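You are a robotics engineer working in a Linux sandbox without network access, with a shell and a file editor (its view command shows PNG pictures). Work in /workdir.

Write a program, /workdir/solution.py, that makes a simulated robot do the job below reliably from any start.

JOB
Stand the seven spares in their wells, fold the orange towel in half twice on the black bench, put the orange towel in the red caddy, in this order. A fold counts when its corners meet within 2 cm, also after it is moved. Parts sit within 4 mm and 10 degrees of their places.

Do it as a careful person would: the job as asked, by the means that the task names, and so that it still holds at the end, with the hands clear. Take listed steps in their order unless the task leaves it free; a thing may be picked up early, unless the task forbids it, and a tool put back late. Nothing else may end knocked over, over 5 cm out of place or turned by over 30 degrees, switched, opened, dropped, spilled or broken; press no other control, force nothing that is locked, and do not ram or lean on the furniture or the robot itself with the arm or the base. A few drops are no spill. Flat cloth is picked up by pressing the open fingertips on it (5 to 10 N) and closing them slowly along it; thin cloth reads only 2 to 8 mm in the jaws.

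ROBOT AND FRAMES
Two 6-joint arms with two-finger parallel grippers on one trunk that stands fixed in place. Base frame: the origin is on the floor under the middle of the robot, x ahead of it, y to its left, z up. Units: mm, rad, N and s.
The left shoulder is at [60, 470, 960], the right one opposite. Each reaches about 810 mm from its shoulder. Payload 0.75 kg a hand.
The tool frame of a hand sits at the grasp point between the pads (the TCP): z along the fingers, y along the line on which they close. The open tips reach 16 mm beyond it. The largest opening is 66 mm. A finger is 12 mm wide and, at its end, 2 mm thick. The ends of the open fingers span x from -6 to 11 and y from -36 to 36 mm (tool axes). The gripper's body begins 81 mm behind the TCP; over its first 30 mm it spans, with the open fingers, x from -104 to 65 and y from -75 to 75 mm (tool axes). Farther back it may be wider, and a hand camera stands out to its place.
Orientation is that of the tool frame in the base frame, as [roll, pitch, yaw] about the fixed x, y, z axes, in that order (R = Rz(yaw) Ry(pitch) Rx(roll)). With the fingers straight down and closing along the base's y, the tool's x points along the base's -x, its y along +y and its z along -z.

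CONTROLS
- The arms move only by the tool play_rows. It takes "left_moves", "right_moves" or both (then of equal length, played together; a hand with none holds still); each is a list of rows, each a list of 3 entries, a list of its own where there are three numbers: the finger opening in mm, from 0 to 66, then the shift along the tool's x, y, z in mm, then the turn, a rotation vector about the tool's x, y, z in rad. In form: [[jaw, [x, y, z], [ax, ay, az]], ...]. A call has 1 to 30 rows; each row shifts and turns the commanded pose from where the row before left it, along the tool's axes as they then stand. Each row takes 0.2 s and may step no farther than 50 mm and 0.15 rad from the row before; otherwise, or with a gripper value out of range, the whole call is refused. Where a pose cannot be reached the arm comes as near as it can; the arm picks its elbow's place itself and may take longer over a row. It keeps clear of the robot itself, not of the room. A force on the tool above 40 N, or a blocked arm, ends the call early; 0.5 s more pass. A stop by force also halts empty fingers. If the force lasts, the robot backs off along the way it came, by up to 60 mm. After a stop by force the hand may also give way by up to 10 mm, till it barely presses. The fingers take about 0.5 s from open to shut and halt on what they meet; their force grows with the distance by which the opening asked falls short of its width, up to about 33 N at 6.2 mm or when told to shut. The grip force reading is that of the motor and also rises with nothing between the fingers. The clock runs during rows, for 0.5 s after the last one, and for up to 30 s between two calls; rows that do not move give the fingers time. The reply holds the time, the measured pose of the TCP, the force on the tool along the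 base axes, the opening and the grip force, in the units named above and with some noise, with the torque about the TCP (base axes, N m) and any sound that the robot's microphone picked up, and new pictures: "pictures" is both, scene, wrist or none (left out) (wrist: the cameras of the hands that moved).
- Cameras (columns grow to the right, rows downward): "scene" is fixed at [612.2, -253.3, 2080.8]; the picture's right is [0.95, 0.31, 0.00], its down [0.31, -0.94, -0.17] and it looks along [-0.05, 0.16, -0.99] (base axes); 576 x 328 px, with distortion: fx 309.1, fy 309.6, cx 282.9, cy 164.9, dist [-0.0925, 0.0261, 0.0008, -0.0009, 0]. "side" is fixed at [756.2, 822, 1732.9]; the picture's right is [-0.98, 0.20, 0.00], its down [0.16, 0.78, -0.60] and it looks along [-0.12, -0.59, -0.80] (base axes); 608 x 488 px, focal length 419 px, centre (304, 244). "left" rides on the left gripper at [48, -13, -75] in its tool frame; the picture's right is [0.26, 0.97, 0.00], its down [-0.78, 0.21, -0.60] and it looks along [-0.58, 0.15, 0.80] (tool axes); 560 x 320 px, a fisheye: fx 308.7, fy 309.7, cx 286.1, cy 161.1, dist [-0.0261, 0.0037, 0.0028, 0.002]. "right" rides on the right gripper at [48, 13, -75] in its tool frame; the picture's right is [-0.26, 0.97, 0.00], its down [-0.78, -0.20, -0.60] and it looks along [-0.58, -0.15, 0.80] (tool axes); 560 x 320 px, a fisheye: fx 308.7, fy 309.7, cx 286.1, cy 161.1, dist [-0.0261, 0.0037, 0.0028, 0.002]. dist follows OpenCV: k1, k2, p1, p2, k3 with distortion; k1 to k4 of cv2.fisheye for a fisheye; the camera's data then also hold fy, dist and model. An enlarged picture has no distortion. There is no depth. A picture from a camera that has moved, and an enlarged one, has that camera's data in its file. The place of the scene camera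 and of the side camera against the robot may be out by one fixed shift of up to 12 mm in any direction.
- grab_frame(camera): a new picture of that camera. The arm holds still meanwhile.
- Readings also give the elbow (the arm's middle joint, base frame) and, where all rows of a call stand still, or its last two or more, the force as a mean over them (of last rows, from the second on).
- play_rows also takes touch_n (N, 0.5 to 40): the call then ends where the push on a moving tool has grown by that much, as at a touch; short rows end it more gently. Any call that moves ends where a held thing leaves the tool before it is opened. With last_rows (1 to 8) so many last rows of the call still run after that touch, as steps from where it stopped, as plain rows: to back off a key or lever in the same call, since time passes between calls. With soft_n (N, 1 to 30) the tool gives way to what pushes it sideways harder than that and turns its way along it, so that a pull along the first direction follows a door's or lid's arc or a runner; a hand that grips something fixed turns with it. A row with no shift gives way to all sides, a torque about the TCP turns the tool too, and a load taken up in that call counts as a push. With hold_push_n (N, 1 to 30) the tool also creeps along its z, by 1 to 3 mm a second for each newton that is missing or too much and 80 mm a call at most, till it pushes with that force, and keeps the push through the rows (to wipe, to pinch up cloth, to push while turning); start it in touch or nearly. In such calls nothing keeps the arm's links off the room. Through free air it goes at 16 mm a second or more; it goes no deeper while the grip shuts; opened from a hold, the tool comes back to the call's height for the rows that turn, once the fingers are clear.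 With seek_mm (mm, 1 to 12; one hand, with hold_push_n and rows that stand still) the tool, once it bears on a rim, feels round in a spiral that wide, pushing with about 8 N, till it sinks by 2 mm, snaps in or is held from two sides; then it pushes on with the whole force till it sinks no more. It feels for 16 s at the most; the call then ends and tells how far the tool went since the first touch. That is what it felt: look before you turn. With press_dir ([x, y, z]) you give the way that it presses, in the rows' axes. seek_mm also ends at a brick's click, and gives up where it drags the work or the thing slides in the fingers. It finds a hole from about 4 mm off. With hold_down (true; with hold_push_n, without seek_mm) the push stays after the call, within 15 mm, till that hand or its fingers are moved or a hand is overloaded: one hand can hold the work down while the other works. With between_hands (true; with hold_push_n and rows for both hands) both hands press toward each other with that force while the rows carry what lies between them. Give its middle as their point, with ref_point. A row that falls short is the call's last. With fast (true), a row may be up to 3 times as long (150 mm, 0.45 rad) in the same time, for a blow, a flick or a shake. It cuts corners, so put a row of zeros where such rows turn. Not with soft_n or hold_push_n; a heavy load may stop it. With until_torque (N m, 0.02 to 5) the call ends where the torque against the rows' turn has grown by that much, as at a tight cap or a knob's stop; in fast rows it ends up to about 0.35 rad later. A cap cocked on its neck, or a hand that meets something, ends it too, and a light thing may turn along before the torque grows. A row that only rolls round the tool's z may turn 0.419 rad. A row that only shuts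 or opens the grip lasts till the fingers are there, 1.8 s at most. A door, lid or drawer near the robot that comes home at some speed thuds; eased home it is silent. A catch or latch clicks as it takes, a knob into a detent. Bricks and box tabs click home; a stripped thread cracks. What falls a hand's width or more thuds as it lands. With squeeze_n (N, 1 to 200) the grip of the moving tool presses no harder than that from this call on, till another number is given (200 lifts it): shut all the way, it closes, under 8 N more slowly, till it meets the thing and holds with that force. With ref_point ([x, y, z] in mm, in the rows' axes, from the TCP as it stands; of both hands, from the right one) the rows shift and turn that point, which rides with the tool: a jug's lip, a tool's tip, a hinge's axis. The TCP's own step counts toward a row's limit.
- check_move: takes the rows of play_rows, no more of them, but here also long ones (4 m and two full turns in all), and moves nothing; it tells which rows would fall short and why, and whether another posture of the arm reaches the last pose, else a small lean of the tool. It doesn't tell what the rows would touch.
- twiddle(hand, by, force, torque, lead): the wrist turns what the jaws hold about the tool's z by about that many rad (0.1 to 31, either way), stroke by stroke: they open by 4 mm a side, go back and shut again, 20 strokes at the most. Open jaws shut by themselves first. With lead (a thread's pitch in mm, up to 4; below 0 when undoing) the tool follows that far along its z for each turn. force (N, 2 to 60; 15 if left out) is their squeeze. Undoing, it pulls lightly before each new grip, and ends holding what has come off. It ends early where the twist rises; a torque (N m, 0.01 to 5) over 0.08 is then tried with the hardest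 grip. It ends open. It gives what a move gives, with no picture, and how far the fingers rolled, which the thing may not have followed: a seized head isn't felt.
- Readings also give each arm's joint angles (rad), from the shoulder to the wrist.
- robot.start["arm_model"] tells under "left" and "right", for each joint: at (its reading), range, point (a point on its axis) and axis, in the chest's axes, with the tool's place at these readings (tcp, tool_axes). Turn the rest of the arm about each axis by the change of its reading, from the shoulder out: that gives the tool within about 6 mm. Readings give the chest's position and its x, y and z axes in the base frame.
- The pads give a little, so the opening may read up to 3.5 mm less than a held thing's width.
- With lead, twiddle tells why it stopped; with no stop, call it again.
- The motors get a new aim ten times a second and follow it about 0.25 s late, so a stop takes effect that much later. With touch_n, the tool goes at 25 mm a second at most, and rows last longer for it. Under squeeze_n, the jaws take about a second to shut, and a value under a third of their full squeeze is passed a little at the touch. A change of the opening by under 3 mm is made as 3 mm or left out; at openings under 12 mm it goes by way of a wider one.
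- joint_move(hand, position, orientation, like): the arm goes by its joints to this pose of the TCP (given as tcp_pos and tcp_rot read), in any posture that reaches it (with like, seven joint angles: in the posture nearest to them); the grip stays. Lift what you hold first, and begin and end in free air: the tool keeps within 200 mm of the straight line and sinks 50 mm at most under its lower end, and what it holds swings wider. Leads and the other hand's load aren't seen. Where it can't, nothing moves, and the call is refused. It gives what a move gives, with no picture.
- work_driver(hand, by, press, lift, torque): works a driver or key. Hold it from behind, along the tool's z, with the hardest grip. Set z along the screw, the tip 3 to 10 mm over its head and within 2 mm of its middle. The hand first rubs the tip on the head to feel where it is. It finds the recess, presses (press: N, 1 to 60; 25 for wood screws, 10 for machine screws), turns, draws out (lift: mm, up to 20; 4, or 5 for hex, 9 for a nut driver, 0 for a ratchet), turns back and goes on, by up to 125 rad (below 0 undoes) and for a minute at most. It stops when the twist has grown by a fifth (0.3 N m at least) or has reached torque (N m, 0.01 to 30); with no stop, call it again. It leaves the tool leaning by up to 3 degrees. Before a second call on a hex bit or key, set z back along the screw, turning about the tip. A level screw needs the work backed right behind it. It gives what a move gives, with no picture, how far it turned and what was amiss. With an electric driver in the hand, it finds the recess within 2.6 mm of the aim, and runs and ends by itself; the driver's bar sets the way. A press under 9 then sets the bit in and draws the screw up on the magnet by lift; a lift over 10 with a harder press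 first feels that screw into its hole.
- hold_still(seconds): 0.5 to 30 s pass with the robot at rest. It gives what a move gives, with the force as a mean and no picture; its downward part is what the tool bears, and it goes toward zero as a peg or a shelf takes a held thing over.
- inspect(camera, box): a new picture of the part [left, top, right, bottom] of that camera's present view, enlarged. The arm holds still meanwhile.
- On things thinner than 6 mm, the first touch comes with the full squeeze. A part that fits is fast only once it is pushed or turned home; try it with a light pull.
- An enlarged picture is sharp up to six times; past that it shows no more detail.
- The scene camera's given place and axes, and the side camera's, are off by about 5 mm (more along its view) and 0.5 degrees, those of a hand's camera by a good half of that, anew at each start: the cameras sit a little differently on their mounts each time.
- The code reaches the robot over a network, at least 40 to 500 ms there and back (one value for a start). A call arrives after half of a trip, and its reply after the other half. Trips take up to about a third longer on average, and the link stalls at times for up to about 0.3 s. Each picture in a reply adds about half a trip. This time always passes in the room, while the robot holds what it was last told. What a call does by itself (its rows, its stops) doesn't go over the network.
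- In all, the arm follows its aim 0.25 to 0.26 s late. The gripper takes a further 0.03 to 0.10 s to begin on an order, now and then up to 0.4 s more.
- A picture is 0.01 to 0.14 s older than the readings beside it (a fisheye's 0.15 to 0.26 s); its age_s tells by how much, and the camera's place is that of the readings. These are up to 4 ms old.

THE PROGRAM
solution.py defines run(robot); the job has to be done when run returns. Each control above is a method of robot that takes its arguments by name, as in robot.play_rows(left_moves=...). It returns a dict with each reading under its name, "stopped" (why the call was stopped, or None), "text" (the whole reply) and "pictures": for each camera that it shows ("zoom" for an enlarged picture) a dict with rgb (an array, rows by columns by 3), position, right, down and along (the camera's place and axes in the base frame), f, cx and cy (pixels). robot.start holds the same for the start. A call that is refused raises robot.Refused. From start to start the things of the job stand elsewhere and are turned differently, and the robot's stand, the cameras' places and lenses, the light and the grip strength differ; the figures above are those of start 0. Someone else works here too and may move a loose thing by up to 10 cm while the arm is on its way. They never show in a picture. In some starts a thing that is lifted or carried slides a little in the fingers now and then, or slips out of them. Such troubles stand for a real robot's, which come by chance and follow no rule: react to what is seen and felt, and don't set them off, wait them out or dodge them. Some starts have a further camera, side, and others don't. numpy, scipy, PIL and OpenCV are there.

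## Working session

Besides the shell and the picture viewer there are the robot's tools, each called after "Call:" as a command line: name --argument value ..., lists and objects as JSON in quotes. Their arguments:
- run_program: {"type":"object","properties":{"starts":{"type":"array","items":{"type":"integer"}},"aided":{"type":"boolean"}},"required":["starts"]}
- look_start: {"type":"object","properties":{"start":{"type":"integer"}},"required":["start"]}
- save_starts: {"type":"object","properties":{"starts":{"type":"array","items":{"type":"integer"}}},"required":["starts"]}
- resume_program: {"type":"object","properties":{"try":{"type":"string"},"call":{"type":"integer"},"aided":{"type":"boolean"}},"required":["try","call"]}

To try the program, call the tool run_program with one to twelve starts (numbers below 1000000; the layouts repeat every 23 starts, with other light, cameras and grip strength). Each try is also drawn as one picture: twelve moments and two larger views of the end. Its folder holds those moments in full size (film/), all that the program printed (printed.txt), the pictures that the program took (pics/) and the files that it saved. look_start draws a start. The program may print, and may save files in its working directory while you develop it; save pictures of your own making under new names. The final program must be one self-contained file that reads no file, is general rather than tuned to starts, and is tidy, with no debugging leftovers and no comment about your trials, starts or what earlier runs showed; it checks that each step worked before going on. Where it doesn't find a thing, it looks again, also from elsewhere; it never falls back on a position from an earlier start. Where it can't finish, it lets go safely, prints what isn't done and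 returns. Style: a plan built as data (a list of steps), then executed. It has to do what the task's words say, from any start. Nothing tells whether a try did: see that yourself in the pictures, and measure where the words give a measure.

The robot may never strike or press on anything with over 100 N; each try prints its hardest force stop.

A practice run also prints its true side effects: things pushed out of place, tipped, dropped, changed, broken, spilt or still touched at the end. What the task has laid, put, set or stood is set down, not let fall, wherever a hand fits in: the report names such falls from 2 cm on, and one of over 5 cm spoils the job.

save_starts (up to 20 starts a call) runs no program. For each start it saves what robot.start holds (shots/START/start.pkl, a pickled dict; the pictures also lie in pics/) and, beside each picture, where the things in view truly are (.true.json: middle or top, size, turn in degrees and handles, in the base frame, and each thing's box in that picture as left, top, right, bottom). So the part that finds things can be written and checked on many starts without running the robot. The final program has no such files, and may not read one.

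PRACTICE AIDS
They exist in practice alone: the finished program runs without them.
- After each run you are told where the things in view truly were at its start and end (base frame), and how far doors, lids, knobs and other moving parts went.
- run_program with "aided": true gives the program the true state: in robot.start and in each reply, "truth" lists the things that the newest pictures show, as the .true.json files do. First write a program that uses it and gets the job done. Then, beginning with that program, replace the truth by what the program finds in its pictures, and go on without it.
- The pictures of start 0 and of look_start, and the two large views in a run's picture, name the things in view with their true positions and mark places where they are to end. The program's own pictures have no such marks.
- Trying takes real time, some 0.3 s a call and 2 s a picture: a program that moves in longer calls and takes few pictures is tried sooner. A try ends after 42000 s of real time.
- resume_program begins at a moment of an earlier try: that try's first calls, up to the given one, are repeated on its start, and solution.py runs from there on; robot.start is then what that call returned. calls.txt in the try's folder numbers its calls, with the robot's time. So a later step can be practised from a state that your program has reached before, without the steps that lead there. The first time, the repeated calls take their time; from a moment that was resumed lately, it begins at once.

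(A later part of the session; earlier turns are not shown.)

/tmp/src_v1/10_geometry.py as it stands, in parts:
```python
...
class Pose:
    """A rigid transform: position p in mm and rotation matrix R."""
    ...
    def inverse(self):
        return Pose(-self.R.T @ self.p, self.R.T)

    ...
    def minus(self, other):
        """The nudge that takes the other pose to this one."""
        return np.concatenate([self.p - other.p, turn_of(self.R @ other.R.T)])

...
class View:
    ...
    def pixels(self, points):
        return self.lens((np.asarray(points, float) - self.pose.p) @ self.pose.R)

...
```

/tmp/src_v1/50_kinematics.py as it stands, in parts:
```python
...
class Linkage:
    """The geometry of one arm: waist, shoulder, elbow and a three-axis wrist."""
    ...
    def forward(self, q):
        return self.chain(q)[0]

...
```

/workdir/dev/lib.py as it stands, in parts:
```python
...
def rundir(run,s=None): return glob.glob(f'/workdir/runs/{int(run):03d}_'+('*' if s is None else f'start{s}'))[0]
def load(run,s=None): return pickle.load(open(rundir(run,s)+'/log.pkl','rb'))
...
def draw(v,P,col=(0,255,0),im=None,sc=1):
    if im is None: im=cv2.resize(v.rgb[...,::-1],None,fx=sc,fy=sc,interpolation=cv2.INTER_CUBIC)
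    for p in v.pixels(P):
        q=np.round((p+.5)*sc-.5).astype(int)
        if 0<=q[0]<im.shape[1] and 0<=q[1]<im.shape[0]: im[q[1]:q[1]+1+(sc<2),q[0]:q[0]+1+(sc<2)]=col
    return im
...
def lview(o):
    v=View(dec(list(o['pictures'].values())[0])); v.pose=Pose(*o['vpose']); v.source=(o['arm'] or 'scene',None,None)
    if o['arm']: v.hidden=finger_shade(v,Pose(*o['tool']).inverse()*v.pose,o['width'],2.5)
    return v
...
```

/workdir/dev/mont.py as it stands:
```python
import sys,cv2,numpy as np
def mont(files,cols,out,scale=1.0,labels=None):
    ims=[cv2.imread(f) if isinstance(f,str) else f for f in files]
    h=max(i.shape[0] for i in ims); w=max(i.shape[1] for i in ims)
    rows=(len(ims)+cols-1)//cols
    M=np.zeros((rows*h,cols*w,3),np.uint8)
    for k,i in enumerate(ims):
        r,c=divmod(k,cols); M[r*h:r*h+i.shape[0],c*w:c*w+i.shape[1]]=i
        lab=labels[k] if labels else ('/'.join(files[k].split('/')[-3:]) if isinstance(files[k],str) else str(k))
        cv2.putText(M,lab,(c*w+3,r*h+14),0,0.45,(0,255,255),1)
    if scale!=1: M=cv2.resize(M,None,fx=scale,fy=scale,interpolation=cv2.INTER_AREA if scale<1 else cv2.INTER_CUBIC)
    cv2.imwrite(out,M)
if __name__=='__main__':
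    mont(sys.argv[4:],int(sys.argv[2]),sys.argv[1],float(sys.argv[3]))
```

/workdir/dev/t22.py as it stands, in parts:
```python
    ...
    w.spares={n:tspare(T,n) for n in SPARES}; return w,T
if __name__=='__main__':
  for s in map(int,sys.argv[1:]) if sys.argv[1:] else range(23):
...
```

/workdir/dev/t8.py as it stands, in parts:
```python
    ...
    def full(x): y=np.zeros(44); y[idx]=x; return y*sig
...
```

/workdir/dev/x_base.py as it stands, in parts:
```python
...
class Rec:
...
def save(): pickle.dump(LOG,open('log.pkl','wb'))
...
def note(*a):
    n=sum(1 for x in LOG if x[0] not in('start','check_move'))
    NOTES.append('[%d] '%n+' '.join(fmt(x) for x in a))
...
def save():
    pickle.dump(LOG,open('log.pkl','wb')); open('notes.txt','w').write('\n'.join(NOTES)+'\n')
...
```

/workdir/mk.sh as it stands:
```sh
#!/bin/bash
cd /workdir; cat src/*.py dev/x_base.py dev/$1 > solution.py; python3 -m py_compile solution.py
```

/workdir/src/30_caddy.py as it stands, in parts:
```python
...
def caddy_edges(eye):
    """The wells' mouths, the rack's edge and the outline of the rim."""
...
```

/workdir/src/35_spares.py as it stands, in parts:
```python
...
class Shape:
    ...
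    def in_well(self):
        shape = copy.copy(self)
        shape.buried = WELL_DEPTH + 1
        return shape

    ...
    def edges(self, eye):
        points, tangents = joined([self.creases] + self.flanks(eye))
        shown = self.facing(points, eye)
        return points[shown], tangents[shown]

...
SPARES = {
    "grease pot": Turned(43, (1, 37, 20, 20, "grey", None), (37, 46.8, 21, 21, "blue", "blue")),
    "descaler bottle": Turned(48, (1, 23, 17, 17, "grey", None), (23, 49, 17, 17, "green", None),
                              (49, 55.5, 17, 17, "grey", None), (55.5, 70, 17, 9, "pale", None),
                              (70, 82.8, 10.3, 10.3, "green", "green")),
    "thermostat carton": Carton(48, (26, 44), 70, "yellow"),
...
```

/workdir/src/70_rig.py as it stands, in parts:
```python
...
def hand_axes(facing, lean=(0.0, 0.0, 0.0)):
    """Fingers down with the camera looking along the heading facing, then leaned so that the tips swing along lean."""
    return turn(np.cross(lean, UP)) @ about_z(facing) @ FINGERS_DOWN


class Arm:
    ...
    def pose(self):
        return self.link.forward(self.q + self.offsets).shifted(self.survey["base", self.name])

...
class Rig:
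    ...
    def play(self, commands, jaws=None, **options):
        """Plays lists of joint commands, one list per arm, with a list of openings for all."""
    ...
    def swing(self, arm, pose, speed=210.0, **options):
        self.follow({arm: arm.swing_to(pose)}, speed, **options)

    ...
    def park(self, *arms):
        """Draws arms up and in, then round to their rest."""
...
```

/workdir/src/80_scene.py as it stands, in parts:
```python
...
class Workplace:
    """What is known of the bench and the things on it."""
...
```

```bash
cd /workdir && sed 's/  */ /g' runs/027_start2/notes.txt | grep -v "caddy \(right\|left\)" | cut -c1-190 | head -130
```

```text
[0] STEP find the red caddy
[3] took 4.12 0.69
[3] CHECKPOINT 3 find the red caddy
[3] STEP find the bench and the towel
[6] towel [ 269.7 -189.3 526.5 -187. 520.6 217.6 281.9 216.3] 405.08 [256.8 238.7] 40.00
[6] took 2.85 0.88
[6] CHECKPOINT 6 find the bench and the towel
[6] STEP calibrate the arms by the caddy
[40] STOPPED left hand out of reach, approached as far as the arm can (65.90)
[42] took 56.58 4.54
[42] CHECKPOINT 42 calibrate the arms by the caddy
[42] STEP stand the grease pot in its well
[44] towel [ 266.3 -188.3 522.8 -185.5 515.9 218.7 277.6 217. ] 404.75 [256.5 238.3] 52.00
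[63] found drain valve (0.72 [496.4 516. 731.9][ 0.6 0.1 -0. ])
[63] found sealant stick (0.65 [347.3 345.4 732.5][-0.3 -0. -0. ])
[63] found anode rod (0.64 [430.1 325.3 732.6][-0.5 -0.2 0. ])
[63] found lamp carton (0.63 [212.3 278.4 732.3][0.3 0.3 0.5])
[63] found thermostat carton (0.57 [510.4 266.9 732.4][ 0.1 -0.4 60.2])
[63] found descaler bottle (0.55 [325.5 479. 733. ][-0.2 -0.3 0. ])
[63] found grease pot (0.50 [592.6 461.2 732.5][-0.7 -0.3 -0. ])
[63] HOP grease pot left 0.82 [592.6 461.2 732.5][-0.7 -0.3 -0. ] [367.3 1.9 736.6][ 0. 0. -60.] [ 0. 0. 43.][180. 0. 180.]
[65] sight grease pot 1 (0.58 1.00 [-2.4 -0. -2. 0. 0.6 -0.1])
[67] sight grease pot 1 (0.68 1.00 [ 0.2 -0. -0.6 0.2 0. -0. ])
[69] at [ 0.8 1. -1.3 0.1 0.1 0. ]
[70] shut 39.50 23.40 [ 1.3 -0.2 -1.5 -0.1 0. 0.2]
[72] hold 0 0.67 0.72 [ 1.6 0.2 -0.5 -0.2 0.2 0. ]
[76] hold 0 0.60 0.72 [ 0.2 0. -0. 0. -0.1 0. ]
[77] steer 6 [-0.6 -0. 3.7 0. 0.3 -0.4] [-1.3 1.4 0.8]
[78] down [ 0.6 -2.1 -2.1 -0.4 -0.1 -0.4] [-0.7 0.9 2.7]
[81] sight grease pot 1 (0.63 1.00 [-1.1 1.7 0.3 -0.1 -0.3 0. ])
[84] towel [ 266.2 -188.2 522.8 -185.7 516. 218.8 277.6 217. ] 404.82 [256.5 238.4] 1964.00
[89] stock grease pot 0.24 [-0.3 0. 0.1]
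[108] found grease pot (0.21 [366.9 1.2 737.1][-0.7 -0.4 -0. ])
[108] HOP grease pot right 1.88 [366.9 1.2 737.1][-0.7 0.4 60. ] [ 519.5 -268.5 736.6][ 0. 0. 28.6] [ 0. 0. 43.][180. 0. 180.]
[110] sight grease pot 5 (0.25 1.00 [ -0.1 -0.8 -0.7 -0.2 -0.5 -59.6])
[112] sight grease pot 11 (0.36 1.00 [ 0.1 0.2 -0.2 0.2 -0.4 0.1])
[115] at [ 0.6 0.5 3.3 -0.2 0.2 0.2]
[116] shut 40.90 23.60 [ 0.2 -0.2 1.9 -0.4 0.1 0.3]
[118] hold 0 0.43 0.73 [ 2.8 0.2 -1.1 0.1 0.6 -0. ]
[120] STOPPED stopped in row 6 (right hand): the held thing left the tool; the commanded pose is now the (0.00)
[120] MISHAP stand the grease pot in its well the right hand lost its hold
[126] towel [ 266.3 -188.3 522.9 -185.4 515.9 218.6 277.6 216.9] 404.65 [256.6 238.3] 3672.00
[131] stock grease pot 0.00 [ 0.4 -2.4 -0.2]
[150] found grease pot (0.30 [457.9 -77.6 757.4][ -1.8 89.5 -15. ])
[150] HOP grease pot right 1.91 [457.9 -77.6 757.4][ -1.8 89.5 -15. ] [ 297.7 -137.1 757.6][-54.5 90. 0. ] [-7.9 0. 41.6][ 0. 80. 0.]
[152] sight grease pot 9 (0.42 0.83 [-0.4 0.6 -0. -0.2 -0.8 0.2])
[154] sight grease pot 13 (0.39 0.71 [-0.4 -0.2 0.3 -0.1 -0.2 0.1])
[155] at [ 1.2 0. 0.4 -0. -0. 0. ]
[156] shut 41.00 23.70 [ 1.6 -0.4 0.5 -0.3 -0. 0.1]
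[158] hold 0 0.40 0.57 [-0.1 0.7 1.8 -0. -1.2 -0.2]
[160] hold 0 0.42 0.56 [-0. -0. 0. -0. 0. -0.2]
[161] steer 6 [ 0. 0.1 7.1 0.2 -0.2 0.1] [0.8 0. 0.3]
[162] down [ 1. 1.3 -1.8 0.6 -0.5 0.1] [0.3 0.4 1.6]
[165] sight grease pot 23 (0.42 1.00 [ 2.6 1.5 0.5 0.1 -0.1 0.6])
[168] towel [ 266.5 -188.3 523.2 -185.4 516.1 218.6 278. 216.9] 404.63 [256.7 238.1] 2300.00
[173] HOP grease pot right 4.62 [ 301.7 -133.6 756.4][-5.2 89.1 49.6] [367.3 1.9 736.6][ 0. 0. 105.] [ 0. 0. 28.3][180. 60. 180.]
[175] sight grease pot 8 (0.37 1.00 [-0. 0.2 -0.2 0. -0. -0.2])
[177] sight grease pot 12 (0.35 1.00 [-0.4 0.2 -0.4 0.2 -0.1 0.1])
[179] at [-0. 1.1 -0.6 0.1 -0.2 0.2]
[180] shut 39.10 23.10 [-0.1 1.2 -0.6 0.2 -0.1 0.1]
[182] hold 0 0.34 0.54 [-0.5 -0.2 0. 0.1 -0.8 -0.4]
[185] hold 0 0.13 0.54 [-0.2 0. -0. -0. -0.8 0.1]
[186] steer 6 [ 0.7 0. 7.3 0.2 -0. -0. ] [-2.5 -0.6 1.1]
[187] down [ 2.6 3. -1.9 0.8 -0.3 0.2] [-2.6 -2.3 2.5]
[190] sight grease pot 21 None
[193] towel [ 266.2 -188.4 522.9 -185.3 516. 218.7 277.6 216.9] 404.67 [256.7 238.3] 1896.00
[198] stock grease pot 0.23 [-1.1 -0.1 0.2]
[217] found grease pot (0.21 [368.9 4.3 736.4][-0.7 -0.5 -0. ])
[217] HOP grease pot right 1.94 [368.9 4.3 736.4][-0.8 0.3 60. ] [ 519.5 -268.5 736.6][ 0. 0. 28.6] [ 0. 0. 43.][180. 0. 180.]
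[219] sight grease pot 9 (0.27 1.00 [ 0.5 -1.1 -0.5 -0.6 0.3 -0.1])
[221] sight grease pot 11 (0.37 1.00 [-0.3 0.1 0.1 0.2 -0.5 0.1])
[222] at [ 1.4 0.9 1. 0. 0. -0.1]
[223] shut 41.00 23.80 [ 1.5 1. 1. 0. 0. -0.1]
[225] hold 0 0.40 0.70 [-0.3 0.7 -0.8 -0.7 -0.6 -0. ]
[228] hold 0 0.53 0.70 [ 0.2 0.2 -0.3 -0.2 0. -0. ]
[228] well 0.43 0.21 0.57 [-0.3 0.1 -0.5]
[229] steer 31.00 [-2.3 0.8 33.9 0.1 -0.2 0. ] [-0.3 0.4 0.1]
[230] steer 25.00 [ 2. 1.9 27.2 -0.1 -0.4 0.1] [-2.4 -1. 0.8]
[231] steer 15.00 [ 3.2 2.4 22.5 0.1 -0.7 0.1] [-2.6 -0.6 13.7]
[232] seek [-6.1 -2.7 17. 1.2 0.5 0.4] [-1.6 -0.2 6.1] he tool's z of: [3.142, -2.793] the right tool went since the first touch: [-8.4, -6.2, -5.7] chest position: [-0.2, -0.1, 959.9] chest
[233] steer 3 [-6.1 -3. 15.9 1.5 0.6 0.1] [-15.2 -6.9 26.7]
[234] in [-9.3 -3.6 16.3 1.4 1.2 0.1] [-4.7 -2.1 8.9]
[235] steer 41.00 [-11.2 -4.1 34.2 1.1 2.2 0. ] [ 0.9 -0.5 -2.4]
[236] hold 1 0.34 0.73 [ -6.6 -0.3 -0.7 0.3 -10.2 0.2]
[236] well 0.44 0.22 0.65 [ 0.1 0.5 -0.1]
[237] steer 31.00 [ 0.6 -0.3 36.8 0.3 -0.6 0.1] [-4.4 -2.2 -0.9]
[238] steer 25.00 [ 2.1 0.9 24.5 0.1 -0.1 -0.1] [-4.6 -2.4 -1.2]
[239] steer 15.00 [ 2.1 0.6 21. 0. -0.5 0. ] [ 1.7 -0.3 12.4]
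[240] seek [-6. -3. 16.2 -0.5 0.7 0.2] [-1.5 -0.5 6.2] the tool's z of: [3.142, -2.967] the right tool went since the first touch: [-7.1, -3.0, -4.8] chest position: [-0.3, 0.0, 960.0] chest
[241] steer 3 [-6.4 -2.7 14.7 -0.4 0.9 0.7] [-14.4 -4.4 23.7]
[242] in [-7.5 -3.1 14.6 -0.4 1.1 0.7] [-5.4 -0.7 9.7]
[243] steer 41.00 [-7.9 -8.5 35.5 -1. 1.9 0.2] [-0.1 0.5 -2.6]
[244] hold 0 0.25 0.73 [ 0.5 -0. -1.1 -0.1 -1.3 -0.1]
[244] well 0.38 0.22 0.49 [-0.1 0.6 -0.2]
[245] steer 31.00 [ 1.5 -1.6 36.1 0. -0.3 -0.1] [-4.5 -2.5 0. ]
[246] steer 25.00 [ 1.9 -0.1 24.9 0.2 -0.5 -0.1] [-1.1 -0.8 0.6]
[247] steer 15.00 [ 1.4 0.1 21.2 0.1 -0.4 -0.1] [-4.1 -3.6 8.1]
[248] STOPPED stopped in row 3 (right hand): it sank and bears again, or is held from two sides; the com (40.90)
[248] MISHAP stand the grease pot in its well stopped in row 3 (right hand): it sank and bears again, or is held from two sides; the commanded pose is now the measured one
[252] hold 1 0.53 0.69 [-4.7 1. -1. -0.1 -6.9 -0. ]
[253] STOPPED right hand out of reach, approached as far as the arm can (40.90)
[253] MISHAP stand the grease pot in its well right hand out of reach, approached as far as the arm can
[255] hold 0 0.60 0.70 [ 0.3 0.1 -0.3 0.1 -0.1 0.1]
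[256] STOPPED right hand out of reach, approached as far as the arm can (40.90)
[256] MISHAP stand the grease pot in its well right hand out of reach, approached as far as the arm can
[258] hold 0 0.60 0.70 [ 0. -0. -0.1 0. 0.1 0. ]
[259] STOPPED right hand out of reach, approached as far as the arm can (40.90)
[259] MISHAP stand the grease pot in its well right hand out of reach, approached as far as the arm can
[261] hold 0 0.57 0.70 [-0. -0. -0. 0. 0. 0.1]
[262] STOPPED right hand out of reach, approached as far as the arm can (40.90)
[262] MISHAP stand the grease pot in its well right hand out of reach, approached as far as the arm can
[262] UNFINISHED it went wrong 6 times
```

View /workdir/runs/027_start2/film.png

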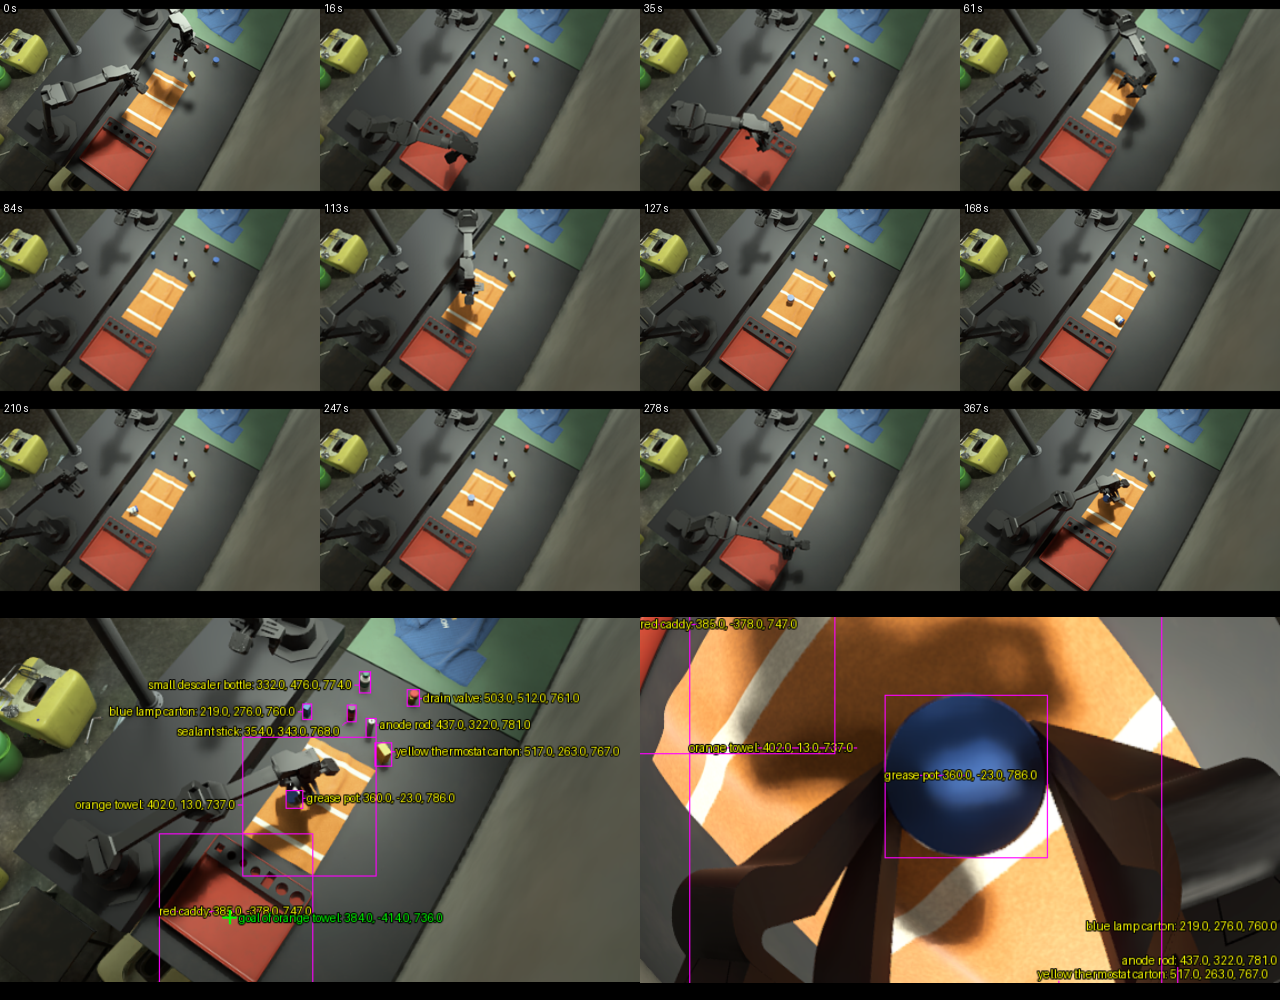

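```bash
cd /workdir && cat > dev/y2.py <<'E'
def run(robot):
    r=Rec(robot); D=[]
    try:
        w=Workplace(r); rig=w.rig; L,R=w.arms; rig.park(L)
        for p in([520,-270,900],[330,-270,900]):
            rig.swing(R,Pose(p,hand_axes(0.2)),rest=3); q=R.link.inverse(R.aim)
            for d in [0,0]+[2]*10+[0,0]+[-2]*18+[0]+[2]*18+[-6]*6+[6]*6+[0]:
                q=q+d/1000; rig.play({R:[q]}); D.append((q,R.q))
    finally: save(); pickle.dump(D,open('steps.pkl','wb'))
E
./mk.sh y2.py
```

```text
(no output)
```

Call:
run_program --starts '[2,1,3]' --aided true

```text
start 2: the program ran to its end; ended at 113 s after 131 calls; force stops 0; side effects: none; picture: runs/028_start2/film.png
truly, at the start (base frame, mm): grease pot middle [599.0, 458.0, 756.0], turned 80.0 degrees; small descaler bottle middle [332.0, 476.0, 774.0], turned -34.0 degrees; yellow thermostat carton middle [517.0, 263.0, 767.0], turned 150.0 degrees; drain valve middle [503.0, 512.0, 761.0], turned 113.0 degrees; anode rod middle [437.0, 322.0, 781.0], turned -52.0 degrees; sealant stick middle [354.0, 343.0, 768.0], turned 81.0 degrees; blue lamp carton middle [219.0, 276.0, 760.0], turned -91.0 degrees; orange towel middle [402.0, 13.0, 737.0], its own corners [[275.0, -188.0, 735.0], [528.0, -185.0, 738.0], [523.0, 213.0, 735.0], [279.0, 211.0, 735.0]], 98% lying open; black bench top [529.0, -21.0, 732.0], turned -91.0 degrees; red caddy top [384.0, -414.0, 736.0], turned -91.0 degrees; red caddy middle [385.0, -378.0, 747.0], turned -91.0 degrees
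truly, at the end (base frame, mm): grease pot middle [599.0, 458.0, 756.0], turned 80.0 degrees; small descaler bottle middle [332.0, 476.0, 774.0], turned -34.0 degrees; yellow thermostat carton middle [517.0, 263.0, 767.0], turned 150.0 degrees; drain valve middle [503.0, 512.0, 761.0], turned 113.0 degrees; anode rod middle [437.0, 322.0, 781.0], turned -52.0 degrees; sealant stick middle [354.0, 343.0, 768.0], turned 81.0 degrees; blue lamp carton middle [219.0, 276.0, 760.0], turned -91.0 degrees; orange towel middle [402.0, 13.0, 737.0], its own corners [[275.0, -188.0, 735.0], [528.0, -185.0, 738.0], [523.0, 213.0, 735.0], [279.0, 211.0, 735.0]], 98% lying open; black bench top [529.0, -21.0, 732.0], turned -91.0 degrees; red caddy top [384.0, -414.0, 736.0], turned -91.0 degrees; red caddy middle [385.0, -378.0, 747.0], turned -91.0 degrees

start 1: the program ran to its end; ended at 161 s after 131 calls; force stops 0; side effects: none; picture: runs/028_start1/film.png
truly, at the start (base frame, mm): grease pot middle [610.0, 338.0, 768.0], turned 177.0 degrees; small descaler bottle middle [305.0, 315.0, 786.0], turned -118.0 degrees; yellow thermostat carton middle [424.0, 337.0, 779.0], turned -13.0 degrees; drain valve middle [415.0, 518.0, 772.0], turned 112.0 degrees; anode rod middle [431.0, 416.0, 793.0], turned -47.0 degrees; sealant stick middle [583.0, 497.0, 780.0], turned -133.0 degrees; blue lamp carton middle [466.0, 515.0, 772.0], turned 95.0 degrees; orange towel middle [422.0, 80.0, 749.0], its own corners [[326.0, -136.0, 747.0], [576.0, -98.0, 750.0], [514.0, 295.0, 747.0], [272.0, 259.0, 747.0]], 97% lying open; black bench top [631.0, 43.0, 744.0], turned -85.0 degrees; red caddy top [530.0, -363.0, 748.0], turned -85.0 degrees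; red caddy middle [527.0, -327.0, 759.0], turned -85.0 degrees
truly, at the end (base frame, mm): grease pot middle [610.0, 338.0, 768.0], turned 177.0 degrees; small descaler bottle middle [305.0, 315.0, 786.0], turned -118.0 degrees; yellow thermostat carton middle [424.0, 337.0, 779.0], turned -13.0 degrees; drain valve middle [415.0, 518.0, 772.0], turned 112.0 degrees; anode rod middle [431.0, 416.0, 793.0], turned -47.0 degrees; sealant stick middle [583.0, 497.0, 780.0], turned -133.0 degrees; blue lamp carton middle [466.0, 515.0, 772.0], turned 95.0 degrees; orange towel middle [422.0, 80.0, 749.0], its own corners [[326.0, -136.0, 747.0], [576.0, -98.0, 750.0], [514.0, 295.0, 747.0], [272.0, 259.0, 747.0]], 97% lying open; black bench top [631.0, 43.0, 744.0], turned -85.0 degrees; red caddy top [530.0, -363.0, 748.0], turned -85.0 degrees; red caddy middle [527.0, -327.0, 759.0], turned -85.0 degrees

start 3: the program ran to its end; ended at 114 s after 131 calls; force stops 0; side effects: none; picture: runs/028_start3/film.png
truly, at the start (base frame, mm): grease pot middle [379.0, 482.0, 762.0], turned -90.0 degrees; small descaler bottle middle [553.0, 282.0, 780.0], turned -37.0 degrees; yellow thermostat carton middle [680.0, 249.0, 773.0], turned -58.0 degrees; drain valve middle [676.0, 334.0, 766.0], turned 17.0 degrees; anode rod middle [475.0, 347.0, 787.0], turned -121.0 degrees; sealant stick middle [421.0, 428.0, 774.0], turned -96.0 degrees; blue lamp carton middle [394.0, 297.0, 766.0], turned 23.0 degrees; orange towel middle [459.0, 49.0, 743.0], its own corners [[358.0, -165.0, 741.0], [608.0, -132.0, 743.0], [555.0, 262.0, 741.0], [313.0, 231.0, 741.0]], 97% lying open; black bench top [593.0, -2.0, 738.0], turned -92.0 degrees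; red caddy top [445.0, -394.0, 742.0], turned -92.0 degrees; red caddy middle [446.0, -358.0, 753.0], turned -92.0 degrees
truly, at the end (base frame, mm): grease pot middle [379.0, 482.0, 762.0], turned -90.0 degrees; small descaler bottle middle [553.0, 282.0, 780.0], turned -37.0 degrees; yellow thermostat carton middle [680.0, 249.0, 773.0], turned -58.0 degrees; drain valve middle [676.0, 334.0, 766.0], turned 17.0 degrees; anode rod middle [475.0, 347.0, 787.0], turned -121.0 degrees; sealant stick middle [421.0, 428.0, 774.0], turned -96.0 degrees; blue lamp carton middle [394.0, 297.0, 766.0], turned 23.0 degrees; orange towel middle [459.0, 49.0, 743.0], its own corners [[358.0, -165.0, 741.0], [608.0, -132.0, 743.0], [555.0, 262.0, 741.0], [313.0, 231.0, 741.0]], 97% lying open; black bench top [593.0, -2.0, 738.0], turned -92.0 degrees; red caddy top [445.0, -394.0, 742.0], turned -92.0 degrees; red caddy middle [446.0, -358.0, 753.0], turned -92.0 degrees
```

```bash
cd /workdir/dev && cat > t23.py <<'E'
from lib import *
ims=[]
for s in(2,1,3):
    D=np.array(pickle.load(open(rundir(28,s)+'/steps.pkl','rb'))); n=len(D)//2
    for j in range(6):
        im=np.full((220,220,3),255,np.uint8)
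        for k in range(0,221,20): im[k:k+1]=230; im[:,k:k+1]=230
        for part,col in((D[:n],(0,0,255)),(D[n:],(255,0,0))):
            c,q=part[:,0,j]*1000,part[:,1,j]*1000; P=np.column_stack([110+(c-(c.max()+c.min())/2)*4,110-(q-(q.max()+q.min())/2)*4]).round().astype(np.int32)
            cv2.polylines(im,[P],False,col,1,cv2.LINE_AA)
            for p in P: cv2.circle(im,tuple(map(int,p)),1,col,-1)
            e=q-c; print(s,j,'half %.1f mid %.1f'%((e[32]-e[50])/2,(e[32]+e[50])/2),end=' | ')
        print(); ims.append(im)
mont(ims,6,'/workdir/view/a.png')
E
python3 t23.py
```

```text
2 0 half 4.6 mid 7.9 | 2 0 half 5.5 mid 2.1 | 
2 1 half 13.2 mid 15.0 | 2 1 half 8.0 mid 9.8 | 
2 2 half 1.5 mid 9.3 | 2 2 half 6.6 mid 11.3 | 
2 3 half -0.3 mid -2.9 | 2 3 half 2.3 mid -1.8 | 
2 4 half 1.1 mid 1.8 | 2 4 half 4.7 mid -2.0 | 
2 5 half 4.1 mid 4.8 | 2 5 half 4.7 mid -0.9 | 
1 0 half 6.3 mid -0.5 | 1 0 half 6.3 mid 2.0 | 
1 1 half 15.0 mid 14.4 | 1 1 half 11.4 mid 7.2 | 
1 2 half -1.0 mid 12.5 | 1 2 half 5.2 mid 8.2 | 
1 3 half 0.6 mid 3.3 | 1 3 half 4.3 mid -1.1 | 
1 4 half 3.1 mid 6.2 | 1 4 half 4.2 mid 3.9 | 
1 5 half 1.6 mid -2.6 | 1 5 half 2.9 mid -2.0 | 
3 0 half 4.2 mid 0.3 | 3 0 half 3.2 mid -0.1 | 
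3 1 half 16.1 mid 22.5 | 3 1 half 11.4 mid 7.3 | 
3 2 half 4.4 mid 6.0 | 3 2 half 5.2 mid 5.8 | 
3 3 half 2.3 mid -2.2 | 3 3 half 2.2 mid -2.6 | 
3 4 half 5.0 mid 0.4 | 3 4 half 6.1 mid 0.5 | 
3 5 half 2.0 mid -4.3 | 3 5 half -1.0 mid 0.1 | 
```

View /workdir/view/a.png

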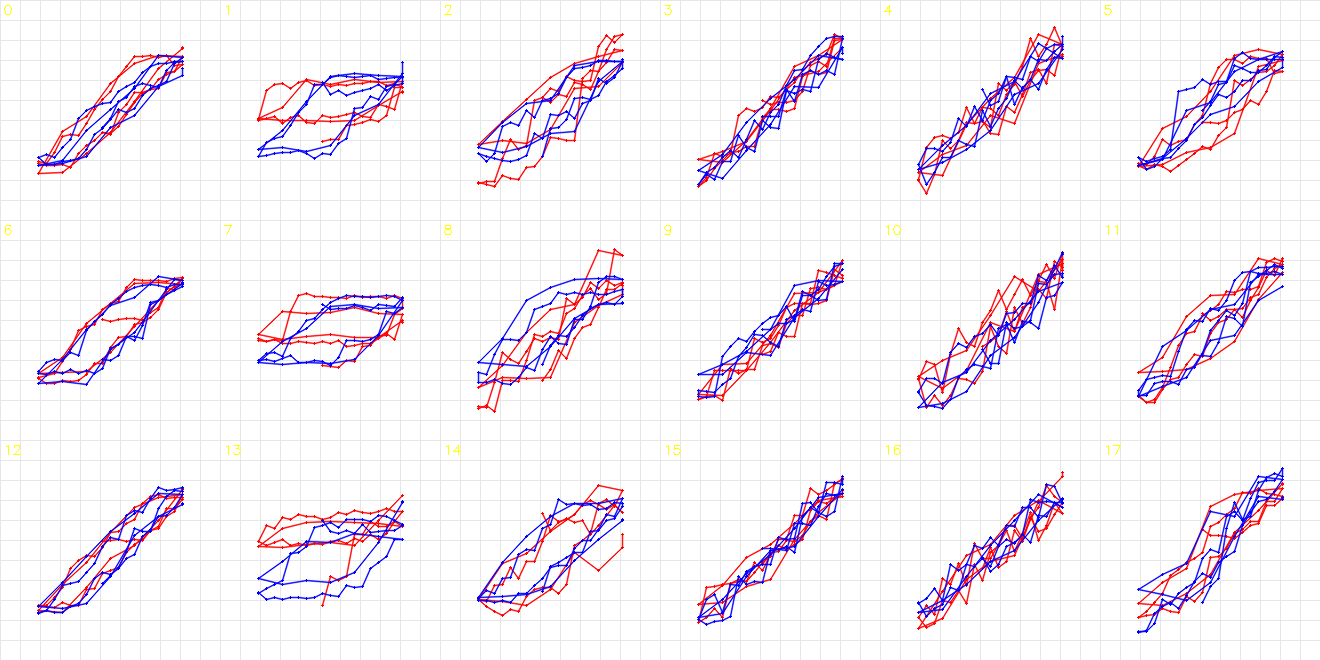

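```bash
cd /workdir/dev && cat > t24.py <<'E'
from lib import *
L=load(28,2); P=[o for n,k,o in L if n=='play_rows']
for o in P[1:20]: print(o['right_tcp_pos'],np.round(o['right_tcp_rot'],4).tolist(),o['right_joint angles'],o['right_elbow'])
ims=[]
for s in(2,1,3):
    L=load(28,s); link=Linkage(L[0][2]['arm_model']['right'],L[0][2]['chest position'])
    Q=np.array([np.array(o['right_joint angles'])[link.joints]*link.signs for n,k,o in L if n=='play_rows' and len(k.get('right_moves',[]))==1])
    D=np.array(pickle.load(open(rundir(28,s)+'/steps.pkl','rb'))); n=len(D)//2; Q=Q[-len(D):]
    print('ik-joint mean',((D[:n,1]-Q[:n])*1000).mean(0),((D[n:,1]-Q[n:])*1000).mean(0),'sd',((D[:n,1]-Q[:n])*1000).std(0))
    E=np.array([link.forward(a).minus(link.forward(b)) for a,b in zip(D[:,1],Q)])*[1,1,1,1e3,1e3,1e3]; print('  cart',E[:n].mean(0),E[n:].mean(0),E[:n].std(0))
    D[:,1]=Q
    for j in range(6):
        im=np.full((220,220,3),255,np.uint8)
        for k in range(0,221,20): im[k:k+1]=230; im[:,k:k+1]=230
        for part,col in((D[:n],(0,0,255)),(D[n:],(255,0,0))):
            c,q=part[:,0,j]*1000,part[:,1,j]*1000; P=np.column_stack([110+(c-(c.max()+c.min())/2)*4,110-(q-(q.max()+q.min())/2)*4]).round().astype(np.int32)
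            cv2.polylines(im,[P],False,col,1,cv2.LINE_AA)
        ims.append(im)
mont(ims,6,'/workdir/view/a.png')
E
python3 t24.py
```

```text
[521.2, -274.1, 896.7] [3.14, -0.004, -2.948] [0.401, 0.576, 0.0, 1.274, 0.002, 1.297, 0.204] [255.9, -387.0, 1178.8]
[521.2, -274.0, 896.8] [3.14, -0.004, -2.948] [0.401, 0.576, 0.0, 1.272, 0.002, 1.297, 0.204] [255.9, -387.0, 1178.8]
[521.2, -274.0, 896.8] [3.14, -0.004, -2.948] [0.401, 0.576, 0.0, 1.272, 0.002, 1.297, 0.204] [255.9, -387.0, 1178.8]
[522.2, -273.9, 896.9] [3.14, 0.0, -2.948] [0.401, 0.576, 0.0, 1.272, 0.002, 1.292, 0.204] [256.9, -386.8, 1179.0]
[521.3, -273.2, 896.2] [3.14, -0.002, -2.946] [0.401, 0.578, 0.0, 1.272, 0.003, 1.293, 0.204] [257.0, -385.9, 1179.1]
[519.3, -272.4, 894.6] [3.142, -0.012, -2.944] [0.405, 0.581, 0.0, 1.272, 0.003, 1.3, 0.208] [257.1, -385.1, 1177.8]
[518.1, -271.3, 893.5] [-3.141, -0.014, -2.943] [0.408, 0.581, 0.0, 1.276, 0.003, 1.299, 0.208] [257.1, -385.1, 1177.8]
[516.7, -270.1, 893.4] [3.141, -0.019, -2.942] [0.412, 0.581, 0.0, 1.278, 0.003, 1.302, 0.209] [257.1, -383.9, 1178.0]
[515.3, -268.8, 893.5] [3.136, -0.025, -2.945] [0.412, 0.581, 0.0, 1.278, 0.012, 1.307, 0.211] [257.1, -383.9, 1178.0]
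[513.9, -269.1, 892.4] [3.136, -0.03, -2.944] [0.412, 0.583, 0.0, 1.279, 0.012, 1.309, 0.211] [257.1, -383.9, 1178.0]
[512.3, -267.9, 890.2] [3.138, -0.033, -2.943] [0.415, 0.583, 0.0, 1.286, 0.012, 1.306, 0.213] [256.0, -382.8, 1177.9]
[508.6, -267.9, 885.9] [3.136, -0.054, -2.95] [0.415, 0.59, 0.0, 1.288, 0.019, 1.316, 0.218] [258.1, -383.0, 1176.0]
[508.2, -267.1, 885.8] [3.136, -0.054, -2.948] [0.417, 0.592, 0.0, 1.288, 0.019, 1.316, 0.218] [258.0, -382.0, 1176.0]
[508.2, -267.1, 885.8] [3.136, -0.054, -2.948] [0.417, 0.592, 0.0, 1.288, 0.019, 1.316, 0.218] [258.0, -382.0, 1176.0]
[508.2, -267.1, 885.8] [3.136, -0.054, -2.948] [0.417, 0.592, 0.0, 1.288, 0.019, 1.316, 0.218] [258.0, -382.0, 1176.0]
[507.8, -267.3, 885.8] [3.136, -0.058, -2.948] [0.417, 0.592, 0.0, 1.288, 0.019, 1.318, 0.218] [258.0, -382.0, 1176.0]
[508.0, -266.9, 885.6] [3.14, -0.054, -2.948] [0.421, 0.592, 0.0, 1.288, 0.016, 1.316, 0.222] [258.0, -382.0, 1176.0]
[509.4, -266.7, 885.8] [3.14, -0.049, -2.948] [0.421, 0.592, 0.0, 1.286, 0.012, 1.312, 0.222] [258.0, -382.0, 1176.0]
[510.8, -266.1, 888.2] [3.14, -0.045, -2.948] [0.421, 0.592, 0.0, 1.278, 0.012, 1.316, 0.222] [258.0, -382.0, 1176.0]
ik-joint mean [ 0.15 -0.35 -0.2  -0.13 -0.59  1.15] [ 0.48 -0.49 -0.03 -0.65 -0.22  1.27] sd [0.7  0.95 1.31 0.86 1.07 0.82]
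  cart [ 0.16  0.12  0.23  0.32 -1.1  -0.96] [ 0.04  0.09  0.17  0.   -0.93 -0.46] [0.26 0.3  0.4  0.88 1.17 1.05]
ik-joint mean [ 0.21 -0.35  0.3  -0.25 -0.97  1.18] [ 0.61 -0.45  0.28 -0.28 -0.65  1.24] sd [0.7  0.86 1.04 0.69 1.12 0.99]
  cart [ 0.1   0.11  0.08  0.15 -1.04 -0.9 ] [-0.05  0.15  0.08  0.28 -0.81 -0.49] [0.29 0.31 0.43 0.8  1.15 1.18]
ik-joint mean [ 0.02 -1.24  1.4  -0.43 -0.72  1.07] [-0.15 -1.01  0.73 -0.26 -0.33  1.08] sd [0.68 1.   1.25 0.75 1.29 0.81]
  cart [-0.13 -0.14  0.22 -0.17 -0.68 -0.93] [-0.05 -0.16  0.15  0.17 -0.62 -1.1 ] [0.26 0.33 0.33 0.9  1.25 0.84]
```

View /workdir/view/a.png

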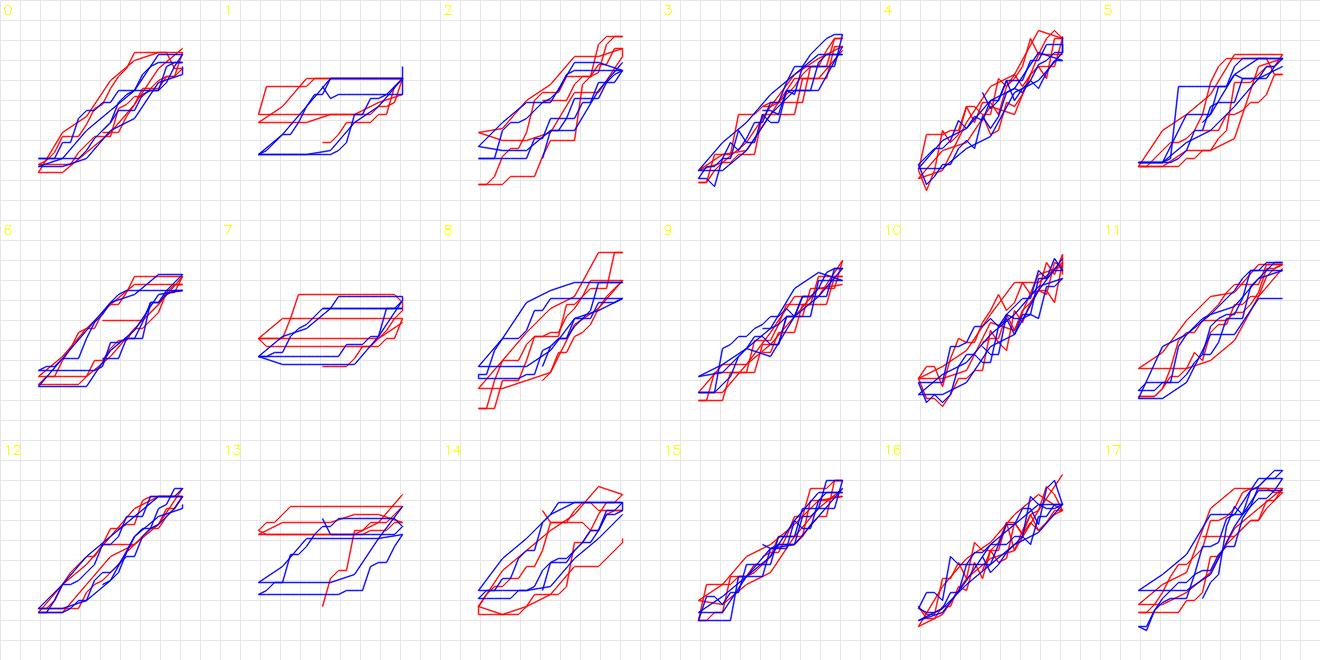

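```bash
cd /workdir/dev && cat > fits.py <<'E'
"""fits.py RUN START what[,what] [a b]: crops of fitted spares"""
from lib import *
def crops(run,s,whats,a=0,b=9999,size=150,names=None):
    L=load(run,s); n=-1; ims=[];lab=[]
    for nm,k,o in L:
        n+=nm!='check_move'
        if o.get('what') in whats and a<=n<=b and (not names or o['name'] in names):
            v=lview(o); sh=SPARES[o['name']]; sh=sh.in_well() if o['what']=='seat' else sh
            if o['fit']:
                P=Pose(*o['fit']); pts=P(sh.edges(P.inverse()(v.pose.p))[0]); im=draw(v,pts); px=v.pixels(pts)
                if 'caddy' in o: C=Pose(*o['caddy']); im=draw(v,C(caddy_edges(C.inverse()(v.pose.p))[0]),(255,255,0),im)
                w=int(min(np.ptp(px,axis=0).max()+50,400)); im=cv2.getRectSubPix(im,(w,w),tuple(map(float,(px.max(0)+px.min(0))/2)))
            else: im=v.rgb[:,120:440,::-1]
            ims.append(cv2.resize(im,(size,size),interpolation=cv2.INTER_AREA)); lab.append('%s:%d %s'%(s,n,o['what']))
    return ims,lab
if __name__=='__main__':
    ims,lab=crops(sys.argv[1],sys.argv[2],sys.argv[3].split(','),*map(int,sys.argv[4:]))
    mont(ims[:32],min(len(ims),1280//ims[0].shape[1]),'/workdir/view/a.png',labels=lab)
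E
python3 fits.py 27 2 sight,held 0 245 180
```

```text
(no output)
```

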